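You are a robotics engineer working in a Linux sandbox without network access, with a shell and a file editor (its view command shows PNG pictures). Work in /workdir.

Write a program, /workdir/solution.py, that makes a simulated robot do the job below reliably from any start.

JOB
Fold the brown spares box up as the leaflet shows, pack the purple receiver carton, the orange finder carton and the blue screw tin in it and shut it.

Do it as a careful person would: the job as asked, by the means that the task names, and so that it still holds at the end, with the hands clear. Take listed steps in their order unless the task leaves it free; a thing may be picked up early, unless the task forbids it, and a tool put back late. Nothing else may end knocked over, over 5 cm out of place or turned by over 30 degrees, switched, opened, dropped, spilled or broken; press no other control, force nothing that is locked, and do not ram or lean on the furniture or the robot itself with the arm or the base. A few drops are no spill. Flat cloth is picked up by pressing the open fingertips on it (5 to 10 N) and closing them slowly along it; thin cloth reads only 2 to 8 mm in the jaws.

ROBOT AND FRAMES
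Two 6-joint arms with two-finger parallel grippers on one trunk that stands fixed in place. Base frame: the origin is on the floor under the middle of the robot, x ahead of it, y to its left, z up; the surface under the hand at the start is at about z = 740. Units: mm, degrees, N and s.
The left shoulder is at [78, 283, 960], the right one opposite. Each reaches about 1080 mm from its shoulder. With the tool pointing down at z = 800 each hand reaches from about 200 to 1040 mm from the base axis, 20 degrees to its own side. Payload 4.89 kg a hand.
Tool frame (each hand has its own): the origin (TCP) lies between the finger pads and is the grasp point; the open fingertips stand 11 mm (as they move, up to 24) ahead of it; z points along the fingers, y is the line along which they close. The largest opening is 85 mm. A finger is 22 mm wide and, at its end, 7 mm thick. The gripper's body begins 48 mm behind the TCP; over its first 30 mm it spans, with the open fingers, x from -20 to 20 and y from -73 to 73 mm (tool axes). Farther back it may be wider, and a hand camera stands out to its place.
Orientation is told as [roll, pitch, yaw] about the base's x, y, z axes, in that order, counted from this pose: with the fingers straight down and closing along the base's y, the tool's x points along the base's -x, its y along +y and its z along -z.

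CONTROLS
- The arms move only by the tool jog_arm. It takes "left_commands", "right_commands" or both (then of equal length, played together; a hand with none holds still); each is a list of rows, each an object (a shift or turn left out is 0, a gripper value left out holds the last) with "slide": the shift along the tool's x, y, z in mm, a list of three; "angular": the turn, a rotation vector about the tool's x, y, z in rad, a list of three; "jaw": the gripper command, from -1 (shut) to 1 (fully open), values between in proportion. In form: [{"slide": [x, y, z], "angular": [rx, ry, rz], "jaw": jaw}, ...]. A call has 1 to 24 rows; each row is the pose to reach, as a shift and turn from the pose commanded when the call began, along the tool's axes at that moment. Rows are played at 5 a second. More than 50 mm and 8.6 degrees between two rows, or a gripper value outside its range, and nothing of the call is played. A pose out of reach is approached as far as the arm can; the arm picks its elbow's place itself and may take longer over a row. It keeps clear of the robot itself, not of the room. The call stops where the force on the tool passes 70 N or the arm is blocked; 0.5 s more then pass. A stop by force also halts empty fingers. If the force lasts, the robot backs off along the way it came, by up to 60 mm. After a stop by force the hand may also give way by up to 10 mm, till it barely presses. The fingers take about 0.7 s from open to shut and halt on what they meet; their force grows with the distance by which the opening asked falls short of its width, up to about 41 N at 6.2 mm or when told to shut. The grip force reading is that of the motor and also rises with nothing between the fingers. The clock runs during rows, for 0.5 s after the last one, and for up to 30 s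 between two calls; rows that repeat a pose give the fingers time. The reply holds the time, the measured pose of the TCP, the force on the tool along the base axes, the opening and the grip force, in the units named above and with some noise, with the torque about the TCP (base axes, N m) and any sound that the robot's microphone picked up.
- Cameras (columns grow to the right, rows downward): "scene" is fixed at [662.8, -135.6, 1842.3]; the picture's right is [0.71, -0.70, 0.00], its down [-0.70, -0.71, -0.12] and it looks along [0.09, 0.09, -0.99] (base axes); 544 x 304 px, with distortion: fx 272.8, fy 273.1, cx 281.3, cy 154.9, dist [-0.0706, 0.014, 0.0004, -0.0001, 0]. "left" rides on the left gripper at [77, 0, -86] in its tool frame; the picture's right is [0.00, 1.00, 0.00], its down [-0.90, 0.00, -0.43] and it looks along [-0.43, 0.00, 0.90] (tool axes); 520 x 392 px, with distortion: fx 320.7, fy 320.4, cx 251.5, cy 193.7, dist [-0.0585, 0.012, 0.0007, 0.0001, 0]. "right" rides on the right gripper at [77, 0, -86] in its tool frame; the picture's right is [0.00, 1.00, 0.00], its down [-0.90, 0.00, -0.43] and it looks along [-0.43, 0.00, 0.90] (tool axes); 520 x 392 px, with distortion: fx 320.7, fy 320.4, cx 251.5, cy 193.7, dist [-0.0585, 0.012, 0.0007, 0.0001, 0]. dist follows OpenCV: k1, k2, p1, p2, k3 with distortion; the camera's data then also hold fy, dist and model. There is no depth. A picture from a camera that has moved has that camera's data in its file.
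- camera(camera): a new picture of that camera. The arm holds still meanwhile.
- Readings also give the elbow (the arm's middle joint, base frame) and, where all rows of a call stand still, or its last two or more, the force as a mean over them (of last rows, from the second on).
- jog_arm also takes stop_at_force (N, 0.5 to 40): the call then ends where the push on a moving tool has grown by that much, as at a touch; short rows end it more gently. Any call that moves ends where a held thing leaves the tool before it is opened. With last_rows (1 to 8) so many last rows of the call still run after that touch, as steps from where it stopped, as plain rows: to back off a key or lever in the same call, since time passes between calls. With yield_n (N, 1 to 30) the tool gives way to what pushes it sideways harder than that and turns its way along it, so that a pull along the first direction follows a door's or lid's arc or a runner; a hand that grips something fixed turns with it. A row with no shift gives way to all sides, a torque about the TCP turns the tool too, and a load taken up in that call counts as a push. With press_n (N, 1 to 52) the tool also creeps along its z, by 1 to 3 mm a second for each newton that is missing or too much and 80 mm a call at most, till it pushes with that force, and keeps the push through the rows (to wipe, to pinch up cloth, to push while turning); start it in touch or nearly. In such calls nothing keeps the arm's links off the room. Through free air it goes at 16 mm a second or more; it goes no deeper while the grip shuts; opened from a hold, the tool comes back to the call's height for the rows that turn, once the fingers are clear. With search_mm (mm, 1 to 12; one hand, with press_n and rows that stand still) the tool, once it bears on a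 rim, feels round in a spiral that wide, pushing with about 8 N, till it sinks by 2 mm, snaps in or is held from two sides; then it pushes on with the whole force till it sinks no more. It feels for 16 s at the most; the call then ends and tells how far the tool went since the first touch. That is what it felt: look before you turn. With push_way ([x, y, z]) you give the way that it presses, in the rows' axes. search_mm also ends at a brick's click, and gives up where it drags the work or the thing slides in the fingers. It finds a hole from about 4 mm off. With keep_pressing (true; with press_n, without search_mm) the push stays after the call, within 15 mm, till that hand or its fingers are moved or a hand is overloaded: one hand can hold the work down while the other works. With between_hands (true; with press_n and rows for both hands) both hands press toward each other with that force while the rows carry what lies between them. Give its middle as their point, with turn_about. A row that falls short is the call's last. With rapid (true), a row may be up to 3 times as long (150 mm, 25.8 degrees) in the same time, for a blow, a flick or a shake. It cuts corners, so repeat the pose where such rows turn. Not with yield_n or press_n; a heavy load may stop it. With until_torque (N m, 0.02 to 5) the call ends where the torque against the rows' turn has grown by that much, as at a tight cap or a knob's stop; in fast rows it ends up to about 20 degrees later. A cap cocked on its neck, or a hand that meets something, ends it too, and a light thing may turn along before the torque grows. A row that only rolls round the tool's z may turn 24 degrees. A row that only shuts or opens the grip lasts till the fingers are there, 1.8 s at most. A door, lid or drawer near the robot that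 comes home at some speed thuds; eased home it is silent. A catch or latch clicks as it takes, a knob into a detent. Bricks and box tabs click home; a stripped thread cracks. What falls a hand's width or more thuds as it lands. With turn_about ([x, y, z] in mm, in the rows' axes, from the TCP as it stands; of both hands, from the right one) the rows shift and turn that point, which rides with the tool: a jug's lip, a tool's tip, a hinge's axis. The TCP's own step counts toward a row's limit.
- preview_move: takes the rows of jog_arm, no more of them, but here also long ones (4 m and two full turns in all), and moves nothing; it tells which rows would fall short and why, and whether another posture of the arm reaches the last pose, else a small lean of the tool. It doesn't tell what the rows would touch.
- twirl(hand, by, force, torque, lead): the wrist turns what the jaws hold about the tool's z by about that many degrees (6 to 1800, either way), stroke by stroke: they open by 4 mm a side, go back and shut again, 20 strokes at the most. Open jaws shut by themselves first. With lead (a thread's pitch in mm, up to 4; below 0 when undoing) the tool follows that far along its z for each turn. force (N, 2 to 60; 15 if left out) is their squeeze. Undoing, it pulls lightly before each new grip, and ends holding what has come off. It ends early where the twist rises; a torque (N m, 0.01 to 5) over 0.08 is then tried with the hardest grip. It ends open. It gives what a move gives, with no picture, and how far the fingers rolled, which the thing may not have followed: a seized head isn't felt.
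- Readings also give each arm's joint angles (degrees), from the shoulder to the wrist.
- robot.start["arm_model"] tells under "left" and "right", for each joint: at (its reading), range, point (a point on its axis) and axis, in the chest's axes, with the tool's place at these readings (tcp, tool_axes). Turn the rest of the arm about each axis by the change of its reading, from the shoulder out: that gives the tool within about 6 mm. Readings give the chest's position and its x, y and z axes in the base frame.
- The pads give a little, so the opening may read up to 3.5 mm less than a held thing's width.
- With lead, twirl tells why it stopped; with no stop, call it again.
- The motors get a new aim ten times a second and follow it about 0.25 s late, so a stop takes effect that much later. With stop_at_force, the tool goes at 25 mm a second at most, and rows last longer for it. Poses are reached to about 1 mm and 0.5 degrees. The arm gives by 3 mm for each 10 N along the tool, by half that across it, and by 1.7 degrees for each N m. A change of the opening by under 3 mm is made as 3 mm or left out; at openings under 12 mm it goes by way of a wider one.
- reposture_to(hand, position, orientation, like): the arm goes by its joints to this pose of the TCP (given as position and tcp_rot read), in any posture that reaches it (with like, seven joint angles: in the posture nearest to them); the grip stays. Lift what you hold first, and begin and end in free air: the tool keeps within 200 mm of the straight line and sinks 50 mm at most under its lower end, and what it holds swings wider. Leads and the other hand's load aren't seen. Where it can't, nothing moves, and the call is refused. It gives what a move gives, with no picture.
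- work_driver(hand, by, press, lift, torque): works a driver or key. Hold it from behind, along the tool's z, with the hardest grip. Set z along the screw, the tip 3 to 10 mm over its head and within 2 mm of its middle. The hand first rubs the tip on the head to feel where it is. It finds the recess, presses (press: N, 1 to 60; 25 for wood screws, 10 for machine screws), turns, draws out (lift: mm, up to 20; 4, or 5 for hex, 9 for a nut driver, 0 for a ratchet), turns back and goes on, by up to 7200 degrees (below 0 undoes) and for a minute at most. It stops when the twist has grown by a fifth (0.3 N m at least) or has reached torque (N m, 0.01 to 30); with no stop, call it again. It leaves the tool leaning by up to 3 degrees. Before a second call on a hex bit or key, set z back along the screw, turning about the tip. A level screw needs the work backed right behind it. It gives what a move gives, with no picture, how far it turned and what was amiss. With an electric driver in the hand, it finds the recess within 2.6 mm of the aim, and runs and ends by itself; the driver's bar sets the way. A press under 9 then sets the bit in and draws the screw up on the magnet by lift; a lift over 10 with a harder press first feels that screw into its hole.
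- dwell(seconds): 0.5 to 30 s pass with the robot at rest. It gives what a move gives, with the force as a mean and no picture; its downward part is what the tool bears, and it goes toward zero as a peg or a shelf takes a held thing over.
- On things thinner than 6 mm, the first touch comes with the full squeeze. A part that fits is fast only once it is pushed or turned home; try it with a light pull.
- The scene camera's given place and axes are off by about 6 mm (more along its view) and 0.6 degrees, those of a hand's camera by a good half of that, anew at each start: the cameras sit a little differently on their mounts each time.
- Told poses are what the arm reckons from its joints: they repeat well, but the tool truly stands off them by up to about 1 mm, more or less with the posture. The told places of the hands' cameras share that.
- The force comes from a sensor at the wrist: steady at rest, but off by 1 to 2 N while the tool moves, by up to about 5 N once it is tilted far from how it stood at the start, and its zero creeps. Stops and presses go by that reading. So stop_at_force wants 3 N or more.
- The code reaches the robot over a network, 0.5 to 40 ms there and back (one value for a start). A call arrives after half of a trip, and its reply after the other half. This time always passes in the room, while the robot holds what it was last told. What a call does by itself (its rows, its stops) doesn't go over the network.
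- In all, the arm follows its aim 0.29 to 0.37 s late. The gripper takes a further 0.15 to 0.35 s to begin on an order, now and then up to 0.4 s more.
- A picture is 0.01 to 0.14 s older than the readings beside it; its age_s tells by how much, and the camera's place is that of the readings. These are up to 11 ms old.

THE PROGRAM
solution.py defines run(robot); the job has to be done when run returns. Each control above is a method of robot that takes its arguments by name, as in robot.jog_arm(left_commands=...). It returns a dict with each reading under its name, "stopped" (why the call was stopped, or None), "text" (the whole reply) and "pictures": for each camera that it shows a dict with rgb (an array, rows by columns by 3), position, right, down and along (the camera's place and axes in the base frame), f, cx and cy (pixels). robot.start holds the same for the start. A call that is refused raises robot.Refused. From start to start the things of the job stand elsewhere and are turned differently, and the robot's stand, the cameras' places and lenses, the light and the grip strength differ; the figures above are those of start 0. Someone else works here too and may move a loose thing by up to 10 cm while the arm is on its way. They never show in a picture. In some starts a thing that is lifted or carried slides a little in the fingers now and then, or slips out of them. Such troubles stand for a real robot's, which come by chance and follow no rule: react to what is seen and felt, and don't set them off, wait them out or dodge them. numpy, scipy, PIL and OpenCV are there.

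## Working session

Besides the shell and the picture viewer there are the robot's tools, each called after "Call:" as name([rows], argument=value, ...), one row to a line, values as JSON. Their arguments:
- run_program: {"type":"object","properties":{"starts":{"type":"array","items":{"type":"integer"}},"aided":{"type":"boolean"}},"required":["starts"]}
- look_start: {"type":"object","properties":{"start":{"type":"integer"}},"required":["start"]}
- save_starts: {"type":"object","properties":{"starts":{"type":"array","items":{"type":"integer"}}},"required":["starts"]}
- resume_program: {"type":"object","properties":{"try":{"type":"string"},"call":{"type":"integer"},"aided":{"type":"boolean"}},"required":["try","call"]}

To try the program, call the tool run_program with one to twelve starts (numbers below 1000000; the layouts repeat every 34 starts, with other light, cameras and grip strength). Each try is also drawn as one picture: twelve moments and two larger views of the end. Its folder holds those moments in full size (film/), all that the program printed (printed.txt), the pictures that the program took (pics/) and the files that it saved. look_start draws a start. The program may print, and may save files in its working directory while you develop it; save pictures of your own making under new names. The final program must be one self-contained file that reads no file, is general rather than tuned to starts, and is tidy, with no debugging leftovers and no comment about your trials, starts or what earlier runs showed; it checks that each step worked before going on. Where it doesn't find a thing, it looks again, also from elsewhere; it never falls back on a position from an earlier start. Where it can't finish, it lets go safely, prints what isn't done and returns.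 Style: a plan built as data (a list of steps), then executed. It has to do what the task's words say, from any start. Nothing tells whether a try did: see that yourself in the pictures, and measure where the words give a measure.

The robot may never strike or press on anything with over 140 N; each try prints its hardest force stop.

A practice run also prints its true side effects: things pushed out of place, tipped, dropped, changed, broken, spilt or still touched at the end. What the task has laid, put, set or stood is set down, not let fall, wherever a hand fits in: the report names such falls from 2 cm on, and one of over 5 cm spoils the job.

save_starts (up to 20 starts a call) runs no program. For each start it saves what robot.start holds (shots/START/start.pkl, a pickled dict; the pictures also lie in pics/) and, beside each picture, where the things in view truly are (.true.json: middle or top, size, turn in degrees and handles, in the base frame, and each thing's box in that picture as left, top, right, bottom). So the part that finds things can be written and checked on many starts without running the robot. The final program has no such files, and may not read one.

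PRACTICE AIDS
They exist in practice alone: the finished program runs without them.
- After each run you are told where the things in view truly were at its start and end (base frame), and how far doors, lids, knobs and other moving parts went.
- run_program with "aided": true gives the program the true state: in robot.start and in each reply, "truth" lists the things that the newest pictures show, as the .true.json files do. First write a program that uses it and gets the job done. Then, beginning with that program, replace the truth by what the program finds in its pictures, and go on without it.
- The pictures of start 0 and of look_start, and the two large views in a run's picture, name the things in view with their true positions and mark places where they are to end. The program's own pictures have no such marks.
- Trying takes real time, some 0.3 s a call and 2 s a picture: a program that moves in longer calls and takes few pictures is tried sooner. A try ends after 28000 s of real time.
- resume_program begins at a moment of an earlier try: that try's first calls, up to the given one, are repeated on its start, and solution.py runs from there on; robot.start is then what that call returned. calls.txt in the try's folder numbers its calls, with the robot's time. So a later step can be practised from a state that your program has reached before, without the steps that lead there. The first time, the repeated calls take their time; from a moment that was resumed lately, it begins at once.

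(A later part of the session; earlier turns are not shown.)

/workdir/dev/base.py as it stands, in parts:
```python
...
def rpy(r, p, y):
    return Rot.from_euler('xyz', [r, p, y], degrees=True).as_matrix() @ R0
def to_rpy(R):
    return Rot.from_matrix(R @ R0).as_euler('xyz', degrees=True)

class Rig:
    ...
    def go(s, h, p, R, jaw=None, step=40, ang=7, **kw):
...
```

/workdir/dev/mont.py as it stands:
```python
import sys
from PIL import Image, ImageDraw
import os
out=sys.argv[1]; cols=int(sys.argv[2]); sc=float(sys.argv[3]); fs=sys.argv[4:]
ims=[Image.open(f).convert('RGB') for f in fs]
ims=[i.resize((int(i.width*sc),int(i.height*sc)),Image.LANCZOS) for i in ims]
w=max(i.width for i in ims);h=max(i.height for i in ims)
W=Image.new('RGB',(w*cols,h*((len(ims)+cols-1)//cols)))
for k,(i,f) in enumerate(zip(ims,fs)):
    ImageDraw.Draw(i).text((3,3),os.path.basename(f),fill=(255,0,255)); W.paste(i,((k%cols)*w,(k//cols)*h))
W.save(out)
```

View /tmp/m.png

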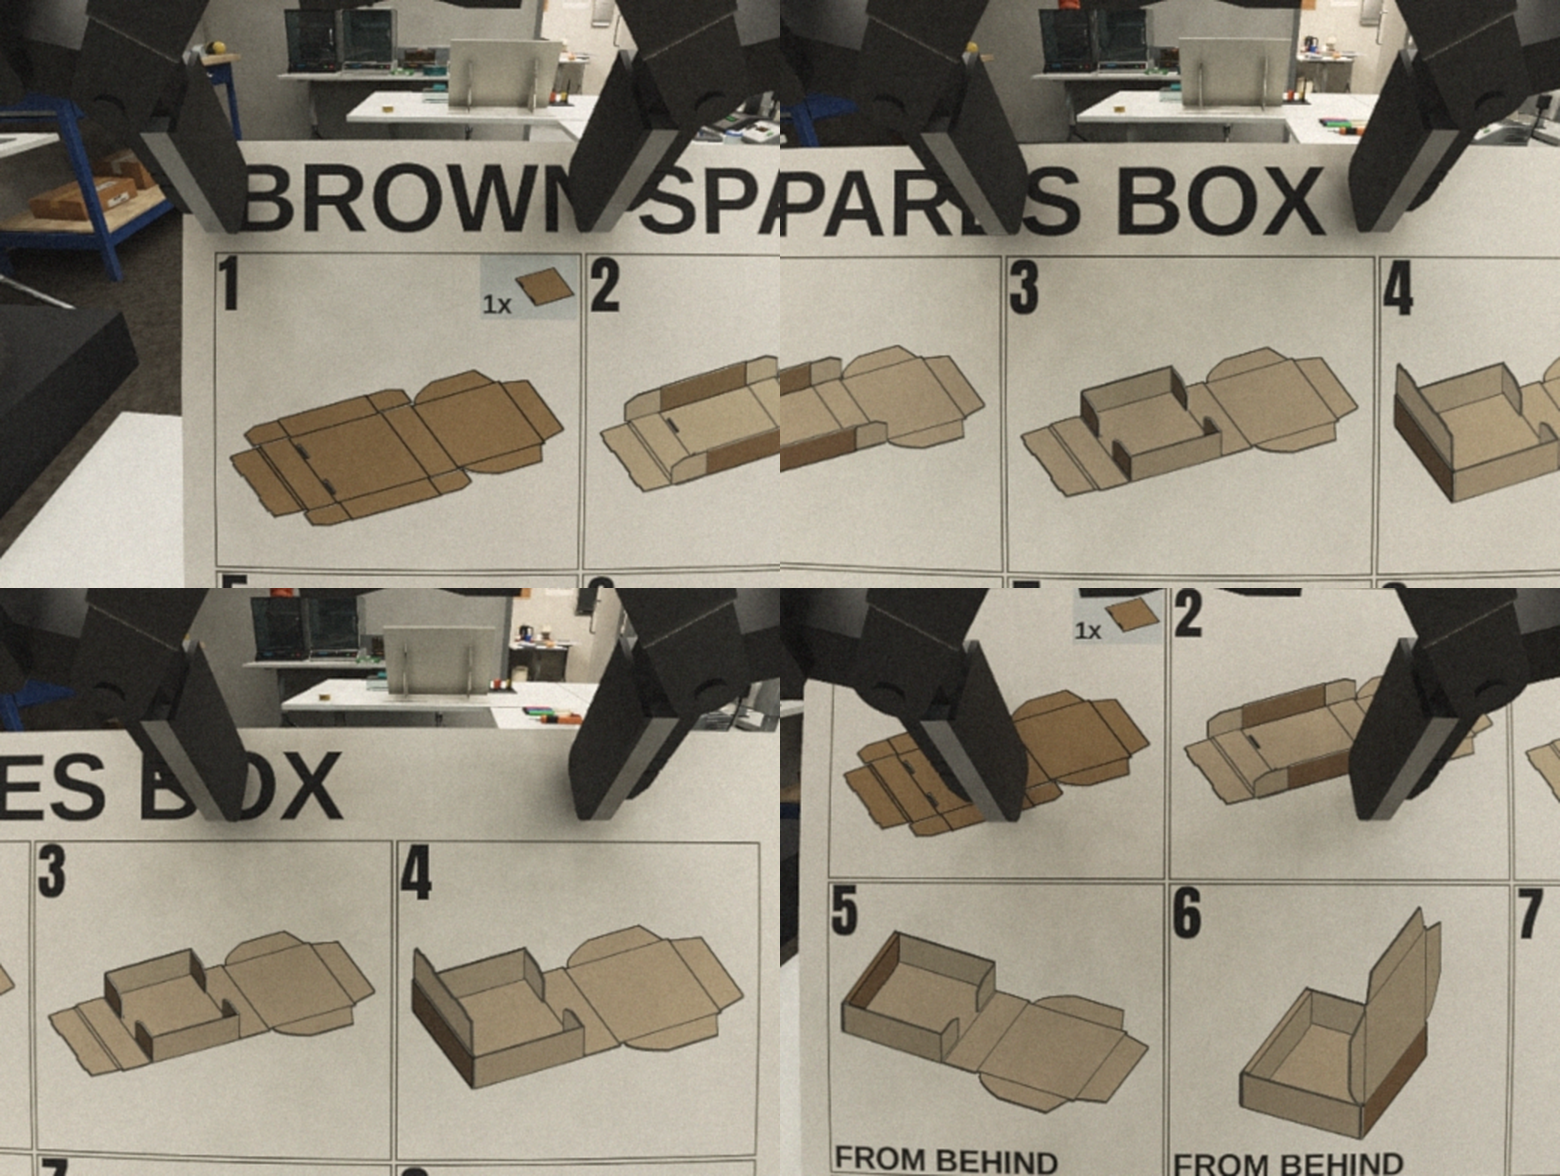

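View /tmp/m2.png

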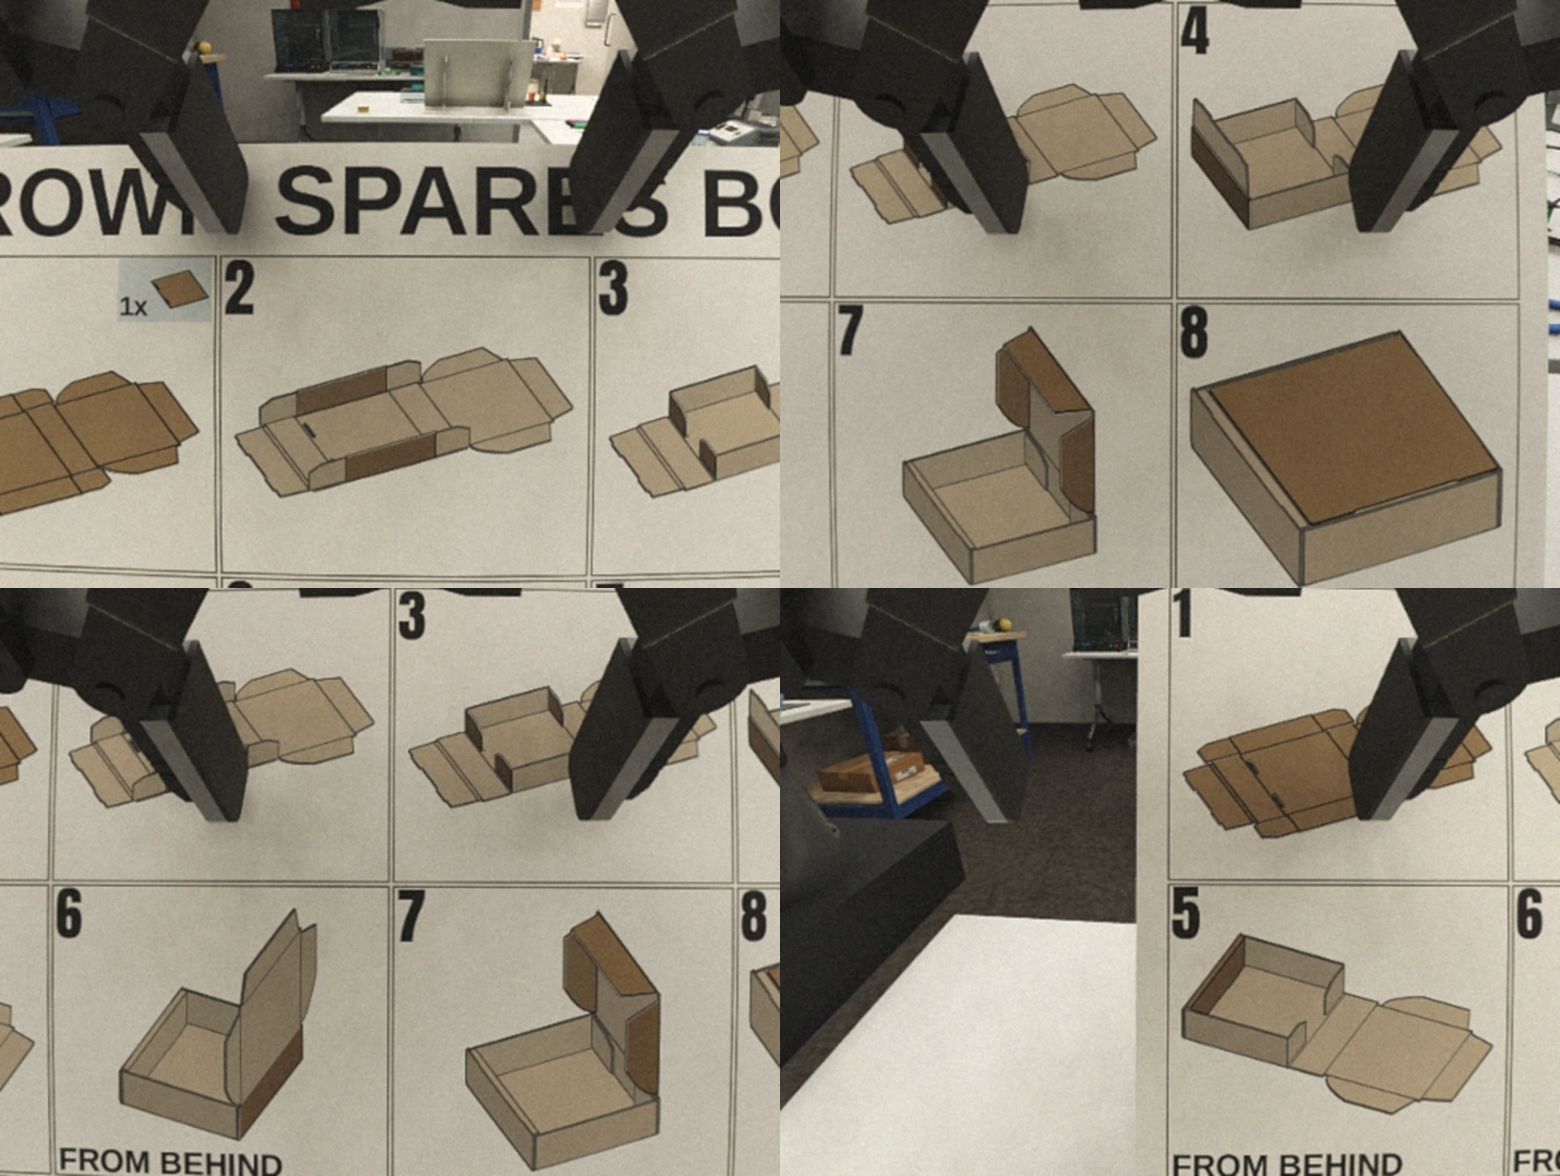

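```bash
cd /workdir; python3 - <<'E'
import json,glob,numpy as np
from collections import defaultdict
D=defaultdict(lambda: defaultdict(list))
for s in range(34):
    seen={}
    for f in sorted(glob.glob(f'shots/{s}/pics/*.true.json')):
        for t in json.load(open(f))['things']: seen.setdefault(t['name'],t)
    b=seen['brown spares box']
    # better yaw from far-apart pivots
    c=np.array(b['centre']); a=np.radians(b['yaw'])
    R=np.array([[np.cos(a),-np.sin(a),0],[np.sin(a),np.cos(a),0],[0,0,1]])
    for n,t in seen.items():
        if not n.startswith('brown'): continue
        for k in ('centre','pivot','top'):
            if k in t: D[n][k].append(R.T@(np.array(t[k])-c))
        if 'handles' in t: D[n]['handle'].append(R.T@(np.array(t['handles'][0])-c))
        if 'axis' in t: D[n]['axis'].append(R.T@(np.array(t['axis'])))
for n in sorted(D):
    print(n[17:],{k:np.round(np.mean(v,0),1).tolist() for k,v in D[n].items()},len(D[n]['centre']))
E
```

```text
 {'centre': [0.0, 0.0, 0.0]} 34
back wall {'centre': [0.0, 100.9, 0.0], 'pivot': [0.1, 76.7, 0.0], 'axis': [1.0, -0.0, 0.0]} 31
front wall {'centre': [-0.1, -100.8, 0.0], 'pivot': [0.0, -76.6, 0.0], 'axis': [-1.0, 0.0, 0.0]} 23
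inner wall {'centre': [-0.3, -155.1, 0.0], 'pivot': [-0.2, -131.4, 0.0], 'handle': [-0.3, -170.7, 0.0], 'axis': [-1.0, 0.0, 0.0]} 24
inside {'top': [0.0, 1.7, 2.0]} 0
left back ear {'centre': [-110.1, 100.6, 0.0], 'pivot': [-110.9, 73.7, 0.0], 'handle': [-100.5, 121.2, 0.0], 'axis': [1.0, -0.0, 0.0]} 19
left front ear {'centre': [-110.5, -102.3, 0.0], 'pivot': [-111.2, -73.0, 0.0], 'handle': [-100.8, -125.1, 0.0], 'axis': [-1.0, 0.0, 0.0]} 19
left lid wing {'centre': [-99.5, 199.7, 0.0], 'pivot': [-81.4, 196.7, 0.0], 'handle': [-113.3, 210.7, 0.0], 'axis': [0.0, 1.0, 0.0]} 21
left side {'centre': [-110.7, 0.2, 0.0], 'pivot': [-86.6, 0.3, 0.0], 'axis': [-0.0, 1.0, 0.0]} 17
lid {'centre': [0.5, 196.3, 0.0], 'pivot': [0.3, 124.7, 0.0], 'axis': [1.0, -0.0, 0.0]} 26
lid flap {'centre': [0.7, 287.3, 0.0], 'pivot': [0.7, 267.8, 0.0], 'handle': [0.8, 299.7, 0.0], 'axis': [1.0, -0.0, 0.0]} 23
right back ear {'centre': [110.5, 100.3, 0.0], 'pivot': [111.4, 73.3, 0.0], 'handle': [106.5, 120.7, 0.0], 'axis': [1.0, -0.0, 0.0]} 30
right front ear {'centre': [110.5, -102.4, 0.0], 'pivot': [111.2, -73.2, 0.0], 'handle': [106.1, -125.2, 0.0], 'axis': [-1.0, 0.0, 0.0]} 33
right lid wing {'centre': [100.5, 199.3, 0.0], 'pivot': [82.1, 196.4, 0.0], 'handle': [114.2, 210.4, 0.0], 'axis': [-0.0, -1.0, 0.0]} 28
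right side {'centre': [110.7, 0.1, 0.0], 'pivot': [86.6, 0.0, 0.0], 'axis': [-0.0, -1.0, 0.0]} 30
wall top {'centre': [-0.3, -128.2, 0.0], 'pivot': [-0.2, -124.4, 0.0], 'axis': [-1.0, 0.0, 0.0]} 24
```

```bash
cd /workdir; cat dev/base.py > solution.py; cat >> solution.py <<'E'
def run(robot):
    g = Rig(robot)
    g.go('left',[600,450,1050],rpy(0,0,0))
    R=rpy(0,0,0)
    for x,y in ((640,-200),(640,-50),(640,100),(640,210),(760,130),(760,-50),(760,-200)):
        r=g.go('right',[x+77,y,880],R); print(r['right_position'],r['right_tcp_rot'])
        robot.camera(camera='right')
    g.go('right',[650,-200,1100],R)
    # left hand horizontal, pointing to -y
    Ra=np.array([[0,1,0],[0,0,-1],[-1,0,0]],float)  # cols: x down? 
    Ra=np.column_stack([[0,0,1],[-1,0,0],[0,-1,0]]).astype(float)
    print(np.linalg.det(Ra), to_rpy(Ra))
    Rb=np.column_stack([[-1,0,0],[0,0,-1],[0,-1,0]]).astype(float)
    print(np.linalg.det(Rb), to_rpy(Rb))
    r=g.go('left',[720,200,900],Rb,jaw=-1); print(r['text'])
    r=g.go('right',[720,230,1130],rpy(0,0,0)); print(r['text'])
    robot.camera(camera='right')
    g.go('left',[720,200,900],Ra); robot.camera(camera='right')
    r=g.go('left',[720,200,900],Ra,jaw=0); r=g.go('left',[720,200,900],Ra,jaw=0); robot.camera(camera='right'); print(r['text'])
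    r=g.go('left',[720,200,900],Ra,jaw=1); r=g.go('left',[720,200,900],Ra,jaw=1); robot.camera(camera='right'); print(r['text'])
    r=robot.preview_move(right_commands=[{'slide':[0,0,20*k]} for k in range(1,12)]); print(r)
E
```

```text
(no output)
```

Call:
run_program(starts=[19], aided=true)

```text
start 19: the program ran to its end; ended at 29 s after 28 calls; force stops 0; side effects: none; picture: runs/006_start19/film.png
truly, at the start (base frame, mm): brown spares box middle [778.0, 56.0, 741.0], turned 178.0 degrees; purple receiver carton middle [867.0, 408.0, 749.0], turned 27.0 degrees; brown spares box inside top [778.0, 54.0, 743.0], turned 178.0 degrees; orange finder carton middle [685.0, 304.0, 749.0], turned 140.0 degrees; blue screw tin middle [878.0, -311.0, 749.0], turned 46.0 degrees; brown spares box right lid wing middle [672.0, -140.0, 741.0], turned to 0.0 degrees (shut 90.0, open 0.0); brown spares box right back ear middle [665.0, -41.0, 741.0], turned to 0.0 degrees (shut 90.0, open 0.0); brown spares box lid middle [772.0, -140.0, 741.0], turned to 0.0 degrees (shut 90.0, open 0.0); brown spares box right side middle [668.0, 59.0, 741.0], turned to 0.0 degrees (shut 90.0, open 0.0); brown spares box back wall middle [775.0, -45.0, 741.0], turned to -0.0 degrees (shut 90.0, open 0.0); brown spares box lid flap middle [769.0, -231.0, 741.0], turned to 0.0 degrees (shut 90.0, open 0.0); brown spares box right front ear middle [671.0, 162.0, 741.0], turned to -0.0 degrees (shut 90.0, open 0.0); brown spares box inner wall middle [783.0, 211.0, 741.0], turned to 0.0 degrees (shut 90.0, open 0.0); brown spares box left lid wing middle [872.0, -147.0, 741.0], turned to 0.0 degrees (shut 90.0, open 0.0)
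truly, at the end (base frame, mm): brown spares box middle [778.0, 56.0, 741.0], turned 178.0 degrees; purple receiver carton middle [867.0, 408.0, 749.0], turned 27.0 degrees; brown spares box inside top [778.0, 54.0, 743.0], turned 178.0 degrees; orange finder carton middle [685.0, 304.0, 749.0], turned 140.0 degrees; blue screw tin middle [878.0, -311.0, 749.0], turned 46.0 degrees; brown spares box right front ear middle [671.0, 162.0, 741.0], turned to -0.0 degrees (shut 90.0, open 0.0); brown spares box inner wall middle [783.0, 211.0, 741.0], turned to 0.0 degrees (shut 90.0, open 0.0); brown spares box wall top middle [782.0, 184.0, 741.0], turned to -0.0 degrees (shut 90.0, open 0.0); brown spares box front wall middle [781.0, 157.0, 741.0], turned to -0.0 degrees (shut 90.0, open 0.0); brown spares box right side middle [668.0, 59.0, 741.0], turned to 0.0 degrees (shut 90.0, open 0.0); brown spares box left front ear middle [892.0, 155.0, 741.0], turned to -0.0 degrees (shut 90.0, open 0.0); brown spares box left side middle [889.0, 52.0, 741.0], turned to 0.0 degrees (shut 90.0, open 0.0); brown spares box right back ear middle [665.0, -41.0, 741.0], turned to 0.0 degrees (shut 90.0, open 0.0); brown spares box back wall middle [775.0, -45.0, 741.0], turned to -0.0 degrees (shut 90.0, open 0.0); brown spares box left back ear middle [885.0, -48.0, 741.0], turned to 0.0 degrees (shut 90.0, open 0.0); brown spares box right lid wing middle [672.0, -140.0, 741.0], turned to 0.0 degrees (shut 90.0, open 0.0)
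truly, parts that move: brown spares box right lid wing turns from 90 (shut) to 0 (open) degrees: 0 at the start, 0 to 0 on the way, 0 at the end; brown spares box right back ear turns from 90 (shut) to 0 (open) degrees: 0 at the start, 0 to 0 on the way, 0 at the end; brown spares box lid turns from 90 (shut) to 0 (open) degrees: 0 at the start, 0 to 0 on the way, 0 at the end; brown spares box right side turns from 90 (shut) to 0 (open) degrees: 0 at the start, 0 to 0 on the way, 0 at the end; brown spares box back wall turns from 90 (shut) to 0 (open) degrees: -0 at the start, -0 to -0 on the way, -0 at the end; brown spares box lid flap turns from 90 (shut) to 0 (open) degrees: 0 at the start, 0 to 0 on the way, 0 at the end; brown spares box right front ear turns from 90 (shut) to 0 (open) degrees: -0 at the start, -0 to -0 on the way, -0 at the end; brown spares box inner wall turns from 90 (shut) to 0 (open) degrees: 0 at the start, 0 to 0 on the way, 0 at the end
top_z': [740.0, 759.0]}, {'name': 'blue screw tin', 'centre': [878.0, -311.0, 749.0], 'size': [48.0, 48.0, 18.0], 'yaw': 46.0, 'tilt': 0, 'foot_top_z': [740.0, 758.0]}, {'name': 'brown spares box right front ear', 'centre': [671.0, 162.0, 741.0], 'handles': [[676.0, 184.0, 741.0]], 'moves': 'turns', 'axis': [1.0, -0.03, 0.0], 'pivot': [669.0, 133.0, 741.0], 'now': -0.0, 'shut_open': [90.0, 0.0]}, {'name': 'brown spares box inner wall', 'centre': [783.0, 211.0, 741.0], 'handles': [[784.0, 227.0, 741.0]], 'moves': 'turns', 'axis': [1.0, -0.03, 0.0], 'pivot': [782.0, 187.0, 741.0], 'now': 0.0, 'shut_open': [90.0, 0.0]}, {'name': 'brown spares box wall top', 'centre': [782.0, 184.0, 741.0], 'moves': 'turns', 'axis': [1.0, -0.03, 0.0], 'pivot': [782.0, 180.0, 741.0], 'now': -0.0, 'shut_open': [90.0, 0.0]}, {'name':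 'brown spares box front wall', 'centre': [781.0, 157.0, 741.0], 'moves': 'turns', 'axis': [1.0, -0.03, 0.0], 'pivot': [781.0, 132.0, 741.0], 'now': -0.0, 'shut_open': [90.0, 0.0]}, {'name': 'brown spares box right side', 'centre': [668.0, 59.0, 741.0], 'moves': 'turns', 'axis': [0.03, 1.0, 0.0], 'pivot': [692.0, 59.0, 741.0], 'now': 0.0, 'shut_open': [90.0, 0.0]}, {'name': 'brown spares box left front ear', 'centre': [892.0, 155.0, 741.0], 'handles': [[883.0, 178.0, 741.0]], 'moves': 'turns', 'axis': [1.0, -0.03, 0.0], 'pivot': [892.0, 126.0, 741.0], 'now': -0.0, 'shut_open': [90.0, 0.0]}, {'name': 'brown spares box left side', 'centre': [889.0, 52.0, 741.0], 'moves': 'turns', 'axis': [-0.03, -1.0, 0.0], 'pivot': [865.0, 53.0, 741.0], 'now': 0.0, 'shut_open': [90.0, 0.0]}, {'name': 'brown spares box right back ear', 'centre': [665.0, -41.0, 741.0], 'handles': [[668.0, -61.0, 741.0]], 'moves': 'turns', 'axis': [-1.0, 0.03, 0.0], 'pivot': [665.0, -14.0, 741.0], 'now': 0.0, 'shut_open': [90.0, 0.0]}, {'name': 'brown spares box back wall', 'centre': [775.0, -45.0, 741.0], 'moves': 'turns', 'axis': [-1.0, 0.03, 0.0], 'pivot': [776.0, -21.0, 741.0], 'now': -0.0, 'shut_open': [90.0, 0.0]}, {'name': 'brown spares box left back ear', 'centre': [885.0, -48.0, 741.0], 'handles': [[875.0, -68.0, 741.0]], 'moves': 'turns', 'axis': [-1.0, 0.03, 0.0], 'pivot': [887.0, -21.0, 741.0], 'now': 0.0, 'shut_open': [90.0, 0.0]}, {'name': 'brown spares box right lid wing', 'centre': [672.0, -140.0, 741.0], 'handles': [[657.0, -151.0, 741.0]], 'moves': 'turns', 'axis': [0.03, 1.0, 0.0], 'pivot': [690.0, -138.0, 741.0], 'now': 0.0, 'shut_open': [90.0, 0.0]}], 'pictures': {}}
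```

```bash
cd /workdir; cut -c1-700 runs/006_start19/printed.txt | grep -v -e chest -e wrist -e grasp | tail -32; ls runs/006_start19/pics/*right.png; python3 dev/mont.py /tmp/m.png 2 1.4 $(ls runs/006_start19/pics/*right.png | tail -4)
cat > dev/vis.py <<'E'
import json, numpy as np, cv2
def load(png):
    c=json.load(open(png[:-4]+'.json')); c={k:(np.array(v) if isinstance(v,list) else v) for k,v in c.items()}
    c['rgb']=cv2.imread(png)[:,:,::-1].copy(); return c
def project(c,P):
    d=np.asarray(P,float)-c['position']; z=d@c['along']; x=d@c['right']/z; y=d@c['down']/z
    k1,k2,p1,p2,k3=c['dist']; r=x*x+y*y; g=1+r*(k1+r*(k2+r*k3))
    return np.stack([c['f']*(x*g+2*p1*x*y+p2*(r+2*x*x))+c['cx'], c['fy']*(y*g+p1*(r+2*y*y)+2*p2*x*y)+c['cy']],-1)
def ortho(c,o,ex,ey,xs,ys):
    X,Y=np.meshgrid(xs,ys); P=np.array(o)+X[...,None]*np.array(ex)+Y[...,None]*np.array(ey)
    uv=project(c,P).astype(np.float32)
    return cv2.remap(c['rgb'],uv[...,0],uv[...,1],cv2.INTER_CUBIC)
E
```

```text
right_elbow: [334.8, -176.1, 1172.9]
right hand out of reach, approached as far as the arm can: row 9 (row 9: joint 3 at its end (1 is at the shoulder); short by 16.0 mm and 0.0 degrees)
right joints allow a turn about the tool's z of: [130.0, -210.0]
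time: 25.9
left_position: [719.7, 200.0, 900.3]
left_tcp_rot: [51.0, 89.9, 141.1]
left_mean force: [-0.12, 0.33, 1.35]
left_opening: 42.4
left_joint angles: [-13.6, 50.5, 0.0, 75.4, 36.2, 13.6, 0.4]
left_elbow: [380.0, 490.0, 1229.9]
right_position: [592.0, 208.1, 1121.7]
right_tcp_rot: [0.2, -0.3, 0.0]
right_mean force: [0.16, -0.11, 0.44]
right_opening: 85.1
right_joint angles: [40.4, 59.9, 0.0, 1.1, 61.4, 90.0, 40.4]
right_elbow: [335.9, -176.1, 1173.0]
left joints allow a turn about the tool's z of: [170.0, -170.0]
time: 28.8
left_position: [719.6, 200.0, 900.3]
left_tcp_rot: [54.8, 89.9, 144.8]
left_mean force: [-0.14, 0.36, 1.27]
left_opening: 85.1
left_joint angles: [-13.6, 50.5, 0.0, 75.4, 36.2, 13.6, 0.4]
left_elbow: [380.0, 490.0, 1229.9]
right_position: [592.0, 208.1, 1121.7]
right_tcp_rot: [0.2, -0.3, 0.0]
right_mean force: [0.17, -0.12, 0.39]
right_opening: 85.1
right_joint angles: [40.4, 59.9, 0.0, 1.1, 61.4, 90.0, 40.4]
right_elbow: [335.9, -176.1, 1173.0]
left joints allow a turn about the tool's z of: [170.0, -170.0]
{'stopped': None, 'text': 'every row is in reach', 'every row is in reach': '', 'truth': [{'name': 'brown spares box', 'centre': [778.0, 56.0, 741.0], 'size': [173.0, 153.0, 3.0], 'yaw': 178.0, 'tilt': 0, 'foot_top_z': [740.0, 743.0]}, {'name': 'purple receiver carton', 'centre': [867.0, 408.0, 749.0], 'size': [62.0, 42.0, 18.0], 'yaw': 27.0, 'tilt': 0, 'foot_top_z': [740.0, 758.0]}, {'name': 'brown spares box inside', 'top': [778.0, 54.0, 743.0], 'size': [146.0, 116.0], 'yaw': 178.0}, {'name': 'orange finder carton', 'centre': [685.0, 304.0, 749.0], 'size': [50.0, 36.0, 19.0], 'yaw': 140.0, 'tilt': 0, 'foot_top_z': [740.0, 759.0]}, {'name': 'blue screw tin', 'centre': [878.0, -311.0, 749.0]
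runs/006_start19/pics/000_right.png
runs/006_start19/pics/003_right.png
runs/006_start19/pics/006_right.png
runs/006_start19/pics/008_right.png
runs/006_start19/pics/010_right.png
runs/006_start19/pics/012_right.png
runs/006_start19/pics/015_right.png
runs/006_start19/pics/017_right.png
runs/006_start19/pics/022_right.png
runs/006_start19/pics/025_right.png
runs/006_start19/pics/028_right.png
runs/006_start19/pics/032_right.png
```

View /tmp/m.png

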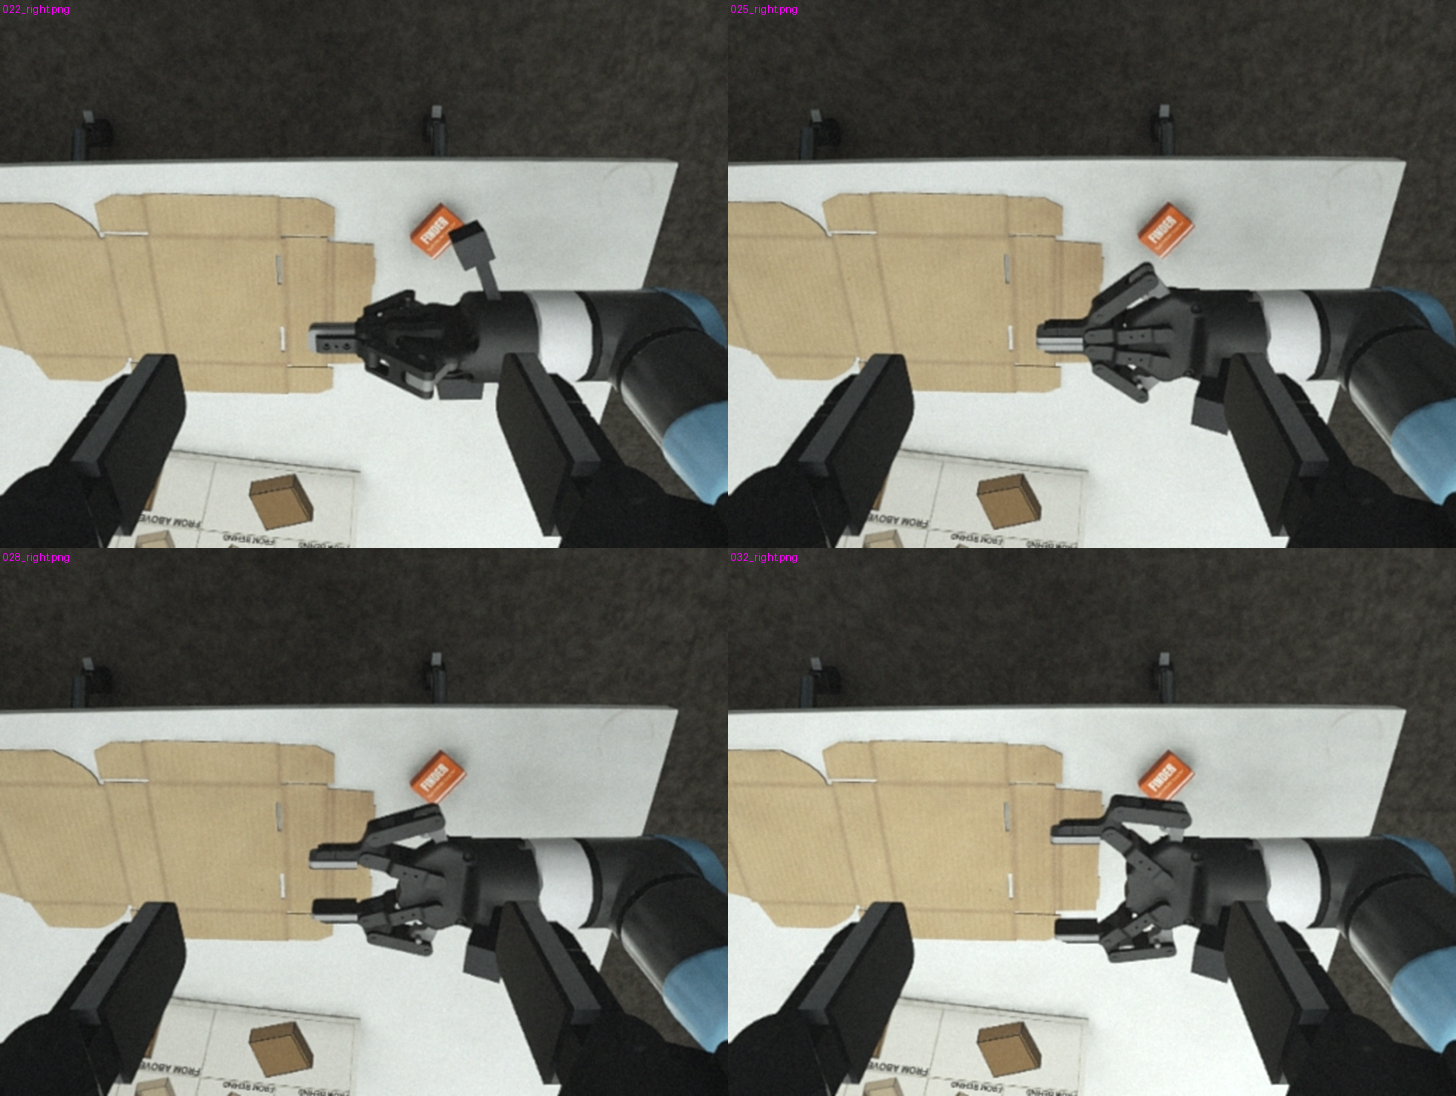

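```bash
cd /workdir; cat > /tmp/a.py <<'E'
import sys; sys.path.insert(0,'dev')
from vis import *
P='runs/006_start19/pics/'
out=[]
for n in ('022','025','032'):
    c=load(P+n+'_right.png')
    xs=np.arange(-40,260,1/2.5); ys=np.arange(-110,110,1/2.5)
    im=ortho(c,[719.7,200,900.3],[0,1,0],[1,0,0],xs,ys)
    im=(255*(im/255.)**0.6).astype(np.uint8)
    for x in range(-40,260,20):
        cv2.line(im,(int((x+40)*2.5),0),(int((x+40)*2.5),550),(255,0,0) if x==0 else (0,160,255),1); cv2.putText(im,str(x),(int((x+40)*2.5),12),0,.35,(255,255,0))
    for y in range(-100,110,20):
        cv2.line(im,(0,int((y+110)*2.5)),(750,int((y+110)*2.5)),(255,0,0) if y==0 else (0,160,255),1); cv2.putText(im,str(y),(0,int((y+110)*2.5)),0,.35,(255,255,0))
    out.append(im)
cv2.imwrite('/tmp/m.png',np.vstack([np.hstack(out[:2]),np.hstack([out[2],out[2]*0])])[:,:,::-1])
a=np.radians(178.2); ex=[np.cos(a),np.sin(a),0]; ey=[-np.sin(a),np.cos(a),0]
xs=np.arange(-195,320,1/3); ys=np.arange(-5,145,1/3)
acc=np.zeros((len(ys),len(xs),3),np.uint8)
for n,lo,hi in (('003',160,330),('006',30,160),('008',-100,30),('010',-200,-100)):
    c=load(P+n+'_right.png'); im=ortho(c,[778,56,743],ey,ex,xs,ys)
    m=(xs>=lo)&(xs<hi); acc[:,m]=im[:,m]
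im=acc
for x in range(-180,320,20):
    cv2.line(im,(int((x+195)*3),0),(int((x+195)*3),20),(0,0,255),1); cv2.putText(im,str(x),(int((x+195)*3),30),0,.35,(0,0,0))
for y in range(0,145,10):
    cv2.line(im,(0,int((y+5)*3)),(20,int((y+5)*3)),(0,0,255),1); cv2.putText(im,str(y),(20,int((y+5)*3)),0,.35,(0,0,0))
cv2.imwrite('/tmp/m2.png',im[:,:,::-1])
E
python3 /tmp/a.py; head -8 runs/006_start19/printed.txt
```

```text
[716.9, -199.6, 879.2] [0.0, 0.2, 0.1]
[716.4, -49.5, 879.7] [-0.2, 0.1, 0.0]
[716.1, 100.6, 879.1] [-0.2, 0.1, 0.0]
[715.7, 210.4, 880.4] [0.0, -0.1, 0.1]
[725.4, 202.9, 879.6] [0.1, -0.1, 0.0]
[725.6, 22.9, 879.1] [0.3, -0.2, 0.0]
[725.7, -127.2, 878.9] [0.3, -0.2, 0.0]
```

View /tmp/m.png

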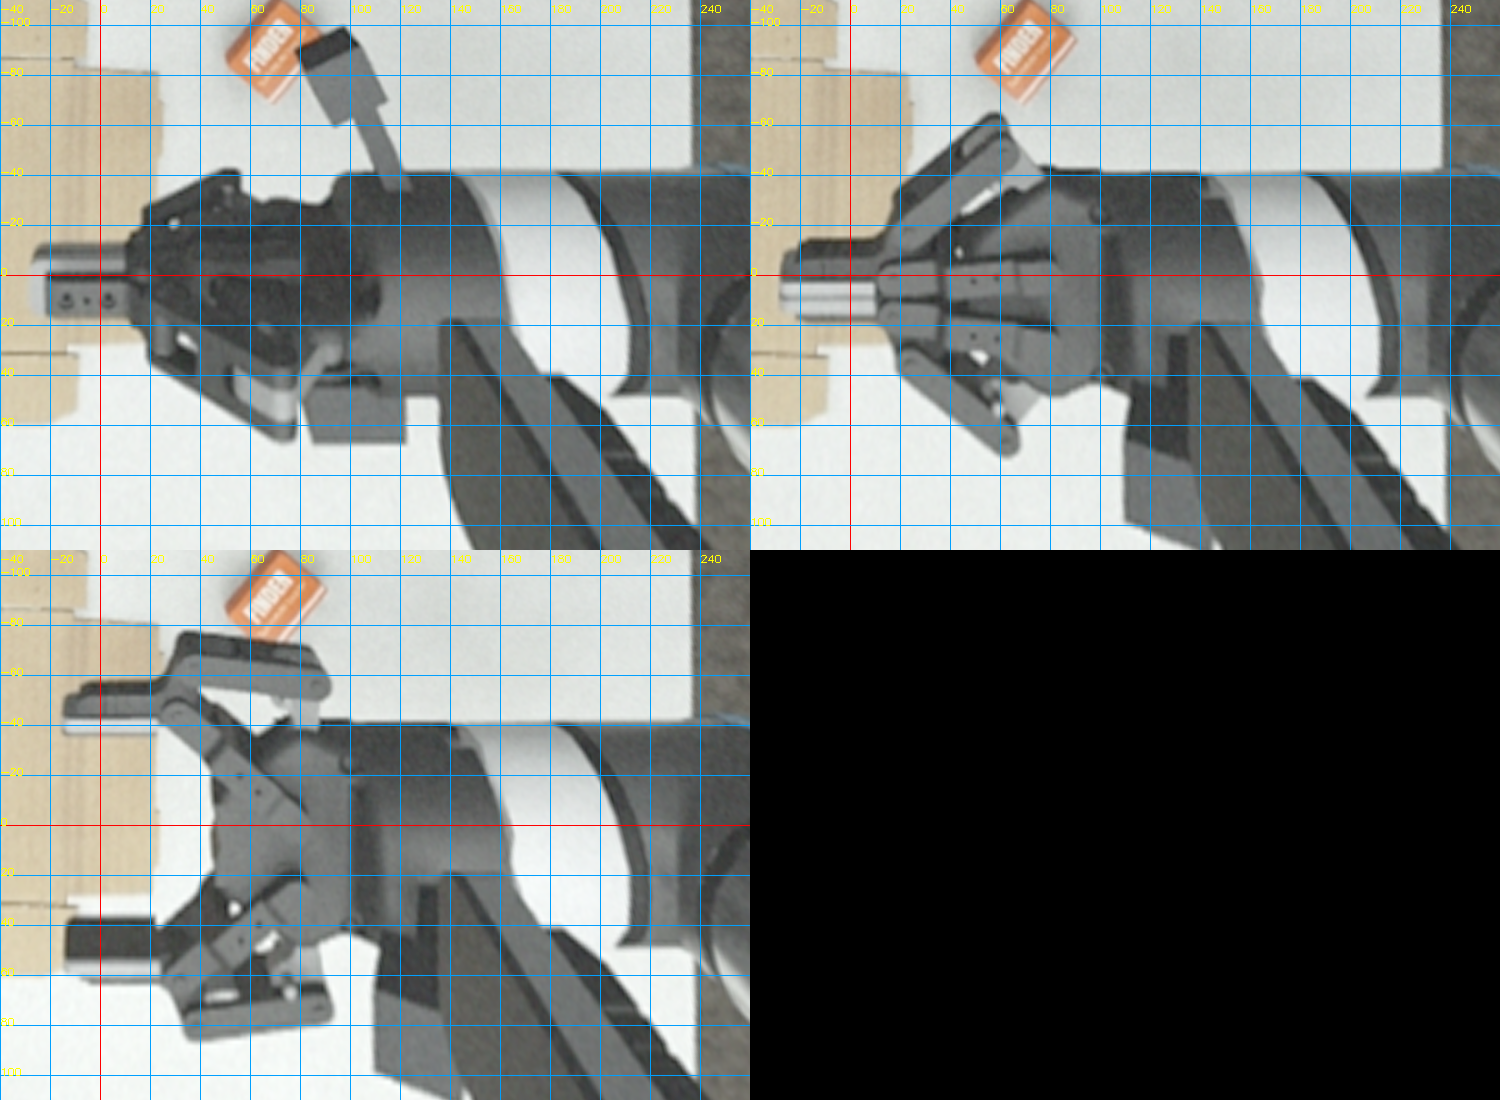

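View /tmp/m2.png

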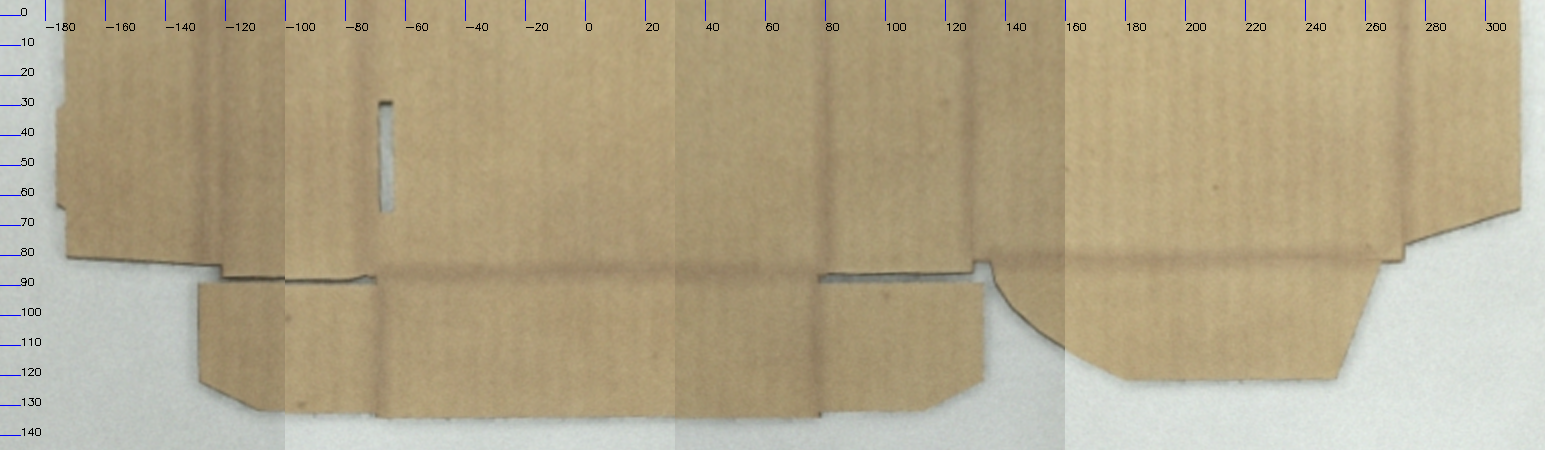

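```bash
cd /workdir; cat > dev/base.py <<'E'
import math, time, warnings
import numpy as np
import cv2
from scipy.spatial.transform import Rotation as Rot
np.set_printoptions(precision=1, suppress=True, linewidth=200)
R0 = np.diag([-1.0, 1.0, -1.0])
def rpy(r, p, y):
    return Rot.from_euler('xyz', [r, p, y], degrees=True).as_matrix() @ R0
def unit(v):
    v = np.asarray(v, float); return v / np.linalg.norm(v)
def rot(axis, deg): return Rot.from_rotvec(unit(axis) * math.radians(deg)).as_matrix()
def frame(z, x):
    z = unit(z); x = unit(np.asarray(x, float) - z * np.dot(x, z))
    return np.column_stack([x, np.cross(z, x), z])
def V(*a): return np.array(a, float)
def sind(a): return math.sin(math.radians(a))
def cosd(a): return math.cos(math.radians(a))
UP = V(0, 0, 1)
class Rig:
    def __init__(s, robot):
        s.robot = robot; s.last = robot.start; s.cmd = {}; s.truth = {}
        for h in ('left', 'right'): s.sync(h)
        s.note(robot.start)
    def note(s, r):
        for t in r.get('truth', []): s.truth[t['name'].replace('brown spares box', '').strip() or 'box'] = dict(t, time=s.last['time'])
    def cam(s, c):
        r = s.robot.camera(camera=c); s.note(r); return r['pictures'][c]
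    def pose(s, h):
        return np.array(s.last[h + '_position'], float), rpy(*s.last[h + '_tcp_rot'])
    def force(s, h):
        return np.array(s.last.get(h + '_mean force', s.last.get(h + '_wrist_force')), float)
    def sync(s, h): s.cmd[h] = s.pose(h)
    def path(s, h, way, jaw=None, step=40, ang=7, **kw):
        P = []; p0, Ra = s.cmd[h]
        for p, R in way:
            p = np.array(p, float); rv = Rot.from_matrix(Ra.T @ R).as_rotvec()
            n = max(1, int(math.ceil(max(np.linalg.norm(p - p0) / step, np.degrees(np.linalg.norm(rv)) / ang))))
            P += [(p0 + (p - p0) * k / n, Ra @ Rot.from_rotvec(rv * k / n).as_matrix()) for k in range(1, n + 1)]
            p0, Ra = p, R
        for i in range(0, len(P), 24):
            q0, Q0 = s.cmd[h]; rows = []
            for q, Q in P[i:i + 24]:
                row = {'slide': (Q0.T @ (q - q0)).tolist(), 'angular': Rot.from_matrix(Q0.T @ Q).as_rotvec().tolist()}
                if jaw is not None: row['jaw'] = jaw
                rows.append(row)
            s.last = s.robot.jog_arm(**{h + '_commands': rows}, **kw); s.note(s.last)
            s.cmd[h] = P[i:i + 24][-1]
            odd = [l for l in s.last['text'].split('\n') if not l.startswith(('time', 'left_', 'right_', 'chest', 'left joints', 'right joints'))]
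            if odd: print('   !', odd)
            if s.last['stopped'] or 'out of reach' in s.last['text']:
                s.sync(h); break
        return s.last
    def go(s, h, p, R=None, **kw):
        return s.path(h, [(p, s.cmd[h][1] if R is None else R)], **kw)
    def box(s):
        b = s.truth['box']; T = s.truth
        a = math.radians(b['yaw'])
        s.o = V(b['centre'][0], b['centre'][1], 740); s.B = rot(UP, b['yaw'])
    def W(s, *p): return s.o + s.B @ V(*p)
    def L(s, p): return s.B.T @ (np.array(p) - s.o)
    def angles(s):
        return ' '.join(''.join(w[0] for w in n.split()) + ('g' if 'wing' in n else '') + '=%.0f' % t['now'] for n, t in sorted(s.truth.items()) if 'now' in t and abs(t['now']) > 0.6 and t['time'] == s.last['time'])
    def log(s, tag, h):
        b = s.truth['box']; p, R = s.pose(h)
        print(tag, 'tip', s.L(p + 24 * R[:, 2]), 'err', s.B.T @ (p - s.cmd[h][0]), 'F', s.B.T @ s.force(h), 'box', b['centre'], b['yaw'], b['tilt'], s.angles())
E
cat dev/base.py > solution.py; cat >> solution.py <<'E'
def run(robot):
    g = Rig(robot)
    g.go('left',[600,450,1050],rpy(0,0,0),jaw=-1)
    g.go('right',[600,-450,1050],rpy(0,0,0),jaw=-1)
    g.cam('scene'); g.box(); B=g.B; W=g.W
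    Rl=B@frame([0,sind(30),-cosd(30)],[1,0,0])
    tip=lambda p,R: (p-24*R[:,2],R)
    g.go('left',*tip(W(0,-55,25),Rl))
    g.go('left',*tip(W(0,-55,-5),Rl),step=5,stop_at_force=5); g.log('touch','left')
    g.go('left',g.cmd['left'][0]-[0,0,4]); g.log('press','left')
    Rr=B@frame([0,0,-1],[1,0,0])
    g.go('right',*tip(W(155,40,60),Rr))
    g.go('right',*tip(W(155,40,8),Rr)); g.log('over','right')
    g.go('right',*tip(W(155,40,-5),Rr),step=2,stop_at_force=3); g.log('table','right')
    z=g.L(g.pose('right')[0])[2]-24
    g.go('right',*tip(W(152,40,z+1),Rr)); g.log('up','right')
    g.go('right',*tip(W(138,40,z+1),Rr),step=2,stop_at_force=3); g.log('edge','right')
    x=g.L(g.pose('right')[0])[0]
    for a in (0,3,6,10,15,20,25,30):
        g.go('right',*tip(W(x-1-48*(1-cosd(a)),40,z+1+48*sind(a)),Rr),step=2); g.log('a%d'%a,'right')
    g.cam('right')
    for xx in (130,120,110,100,90,80,70):
        g.go('right',*tip(W(xx,40,25),Rr),step=4); g.log('x%d'%xx,'right')
    for xx in (90,100,110,130):
        g.go('right',*tip(W(xx,40,25),Rr),step=4); g.log('x%d'%xx,'right')
    g.cam('right')
    for k in range(3):
        g.last=robot.dwell(seconds=5); g.note(g.last); g.log('wait','right')
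    g.log('hold','left')
E
```

```text
(no output)
```

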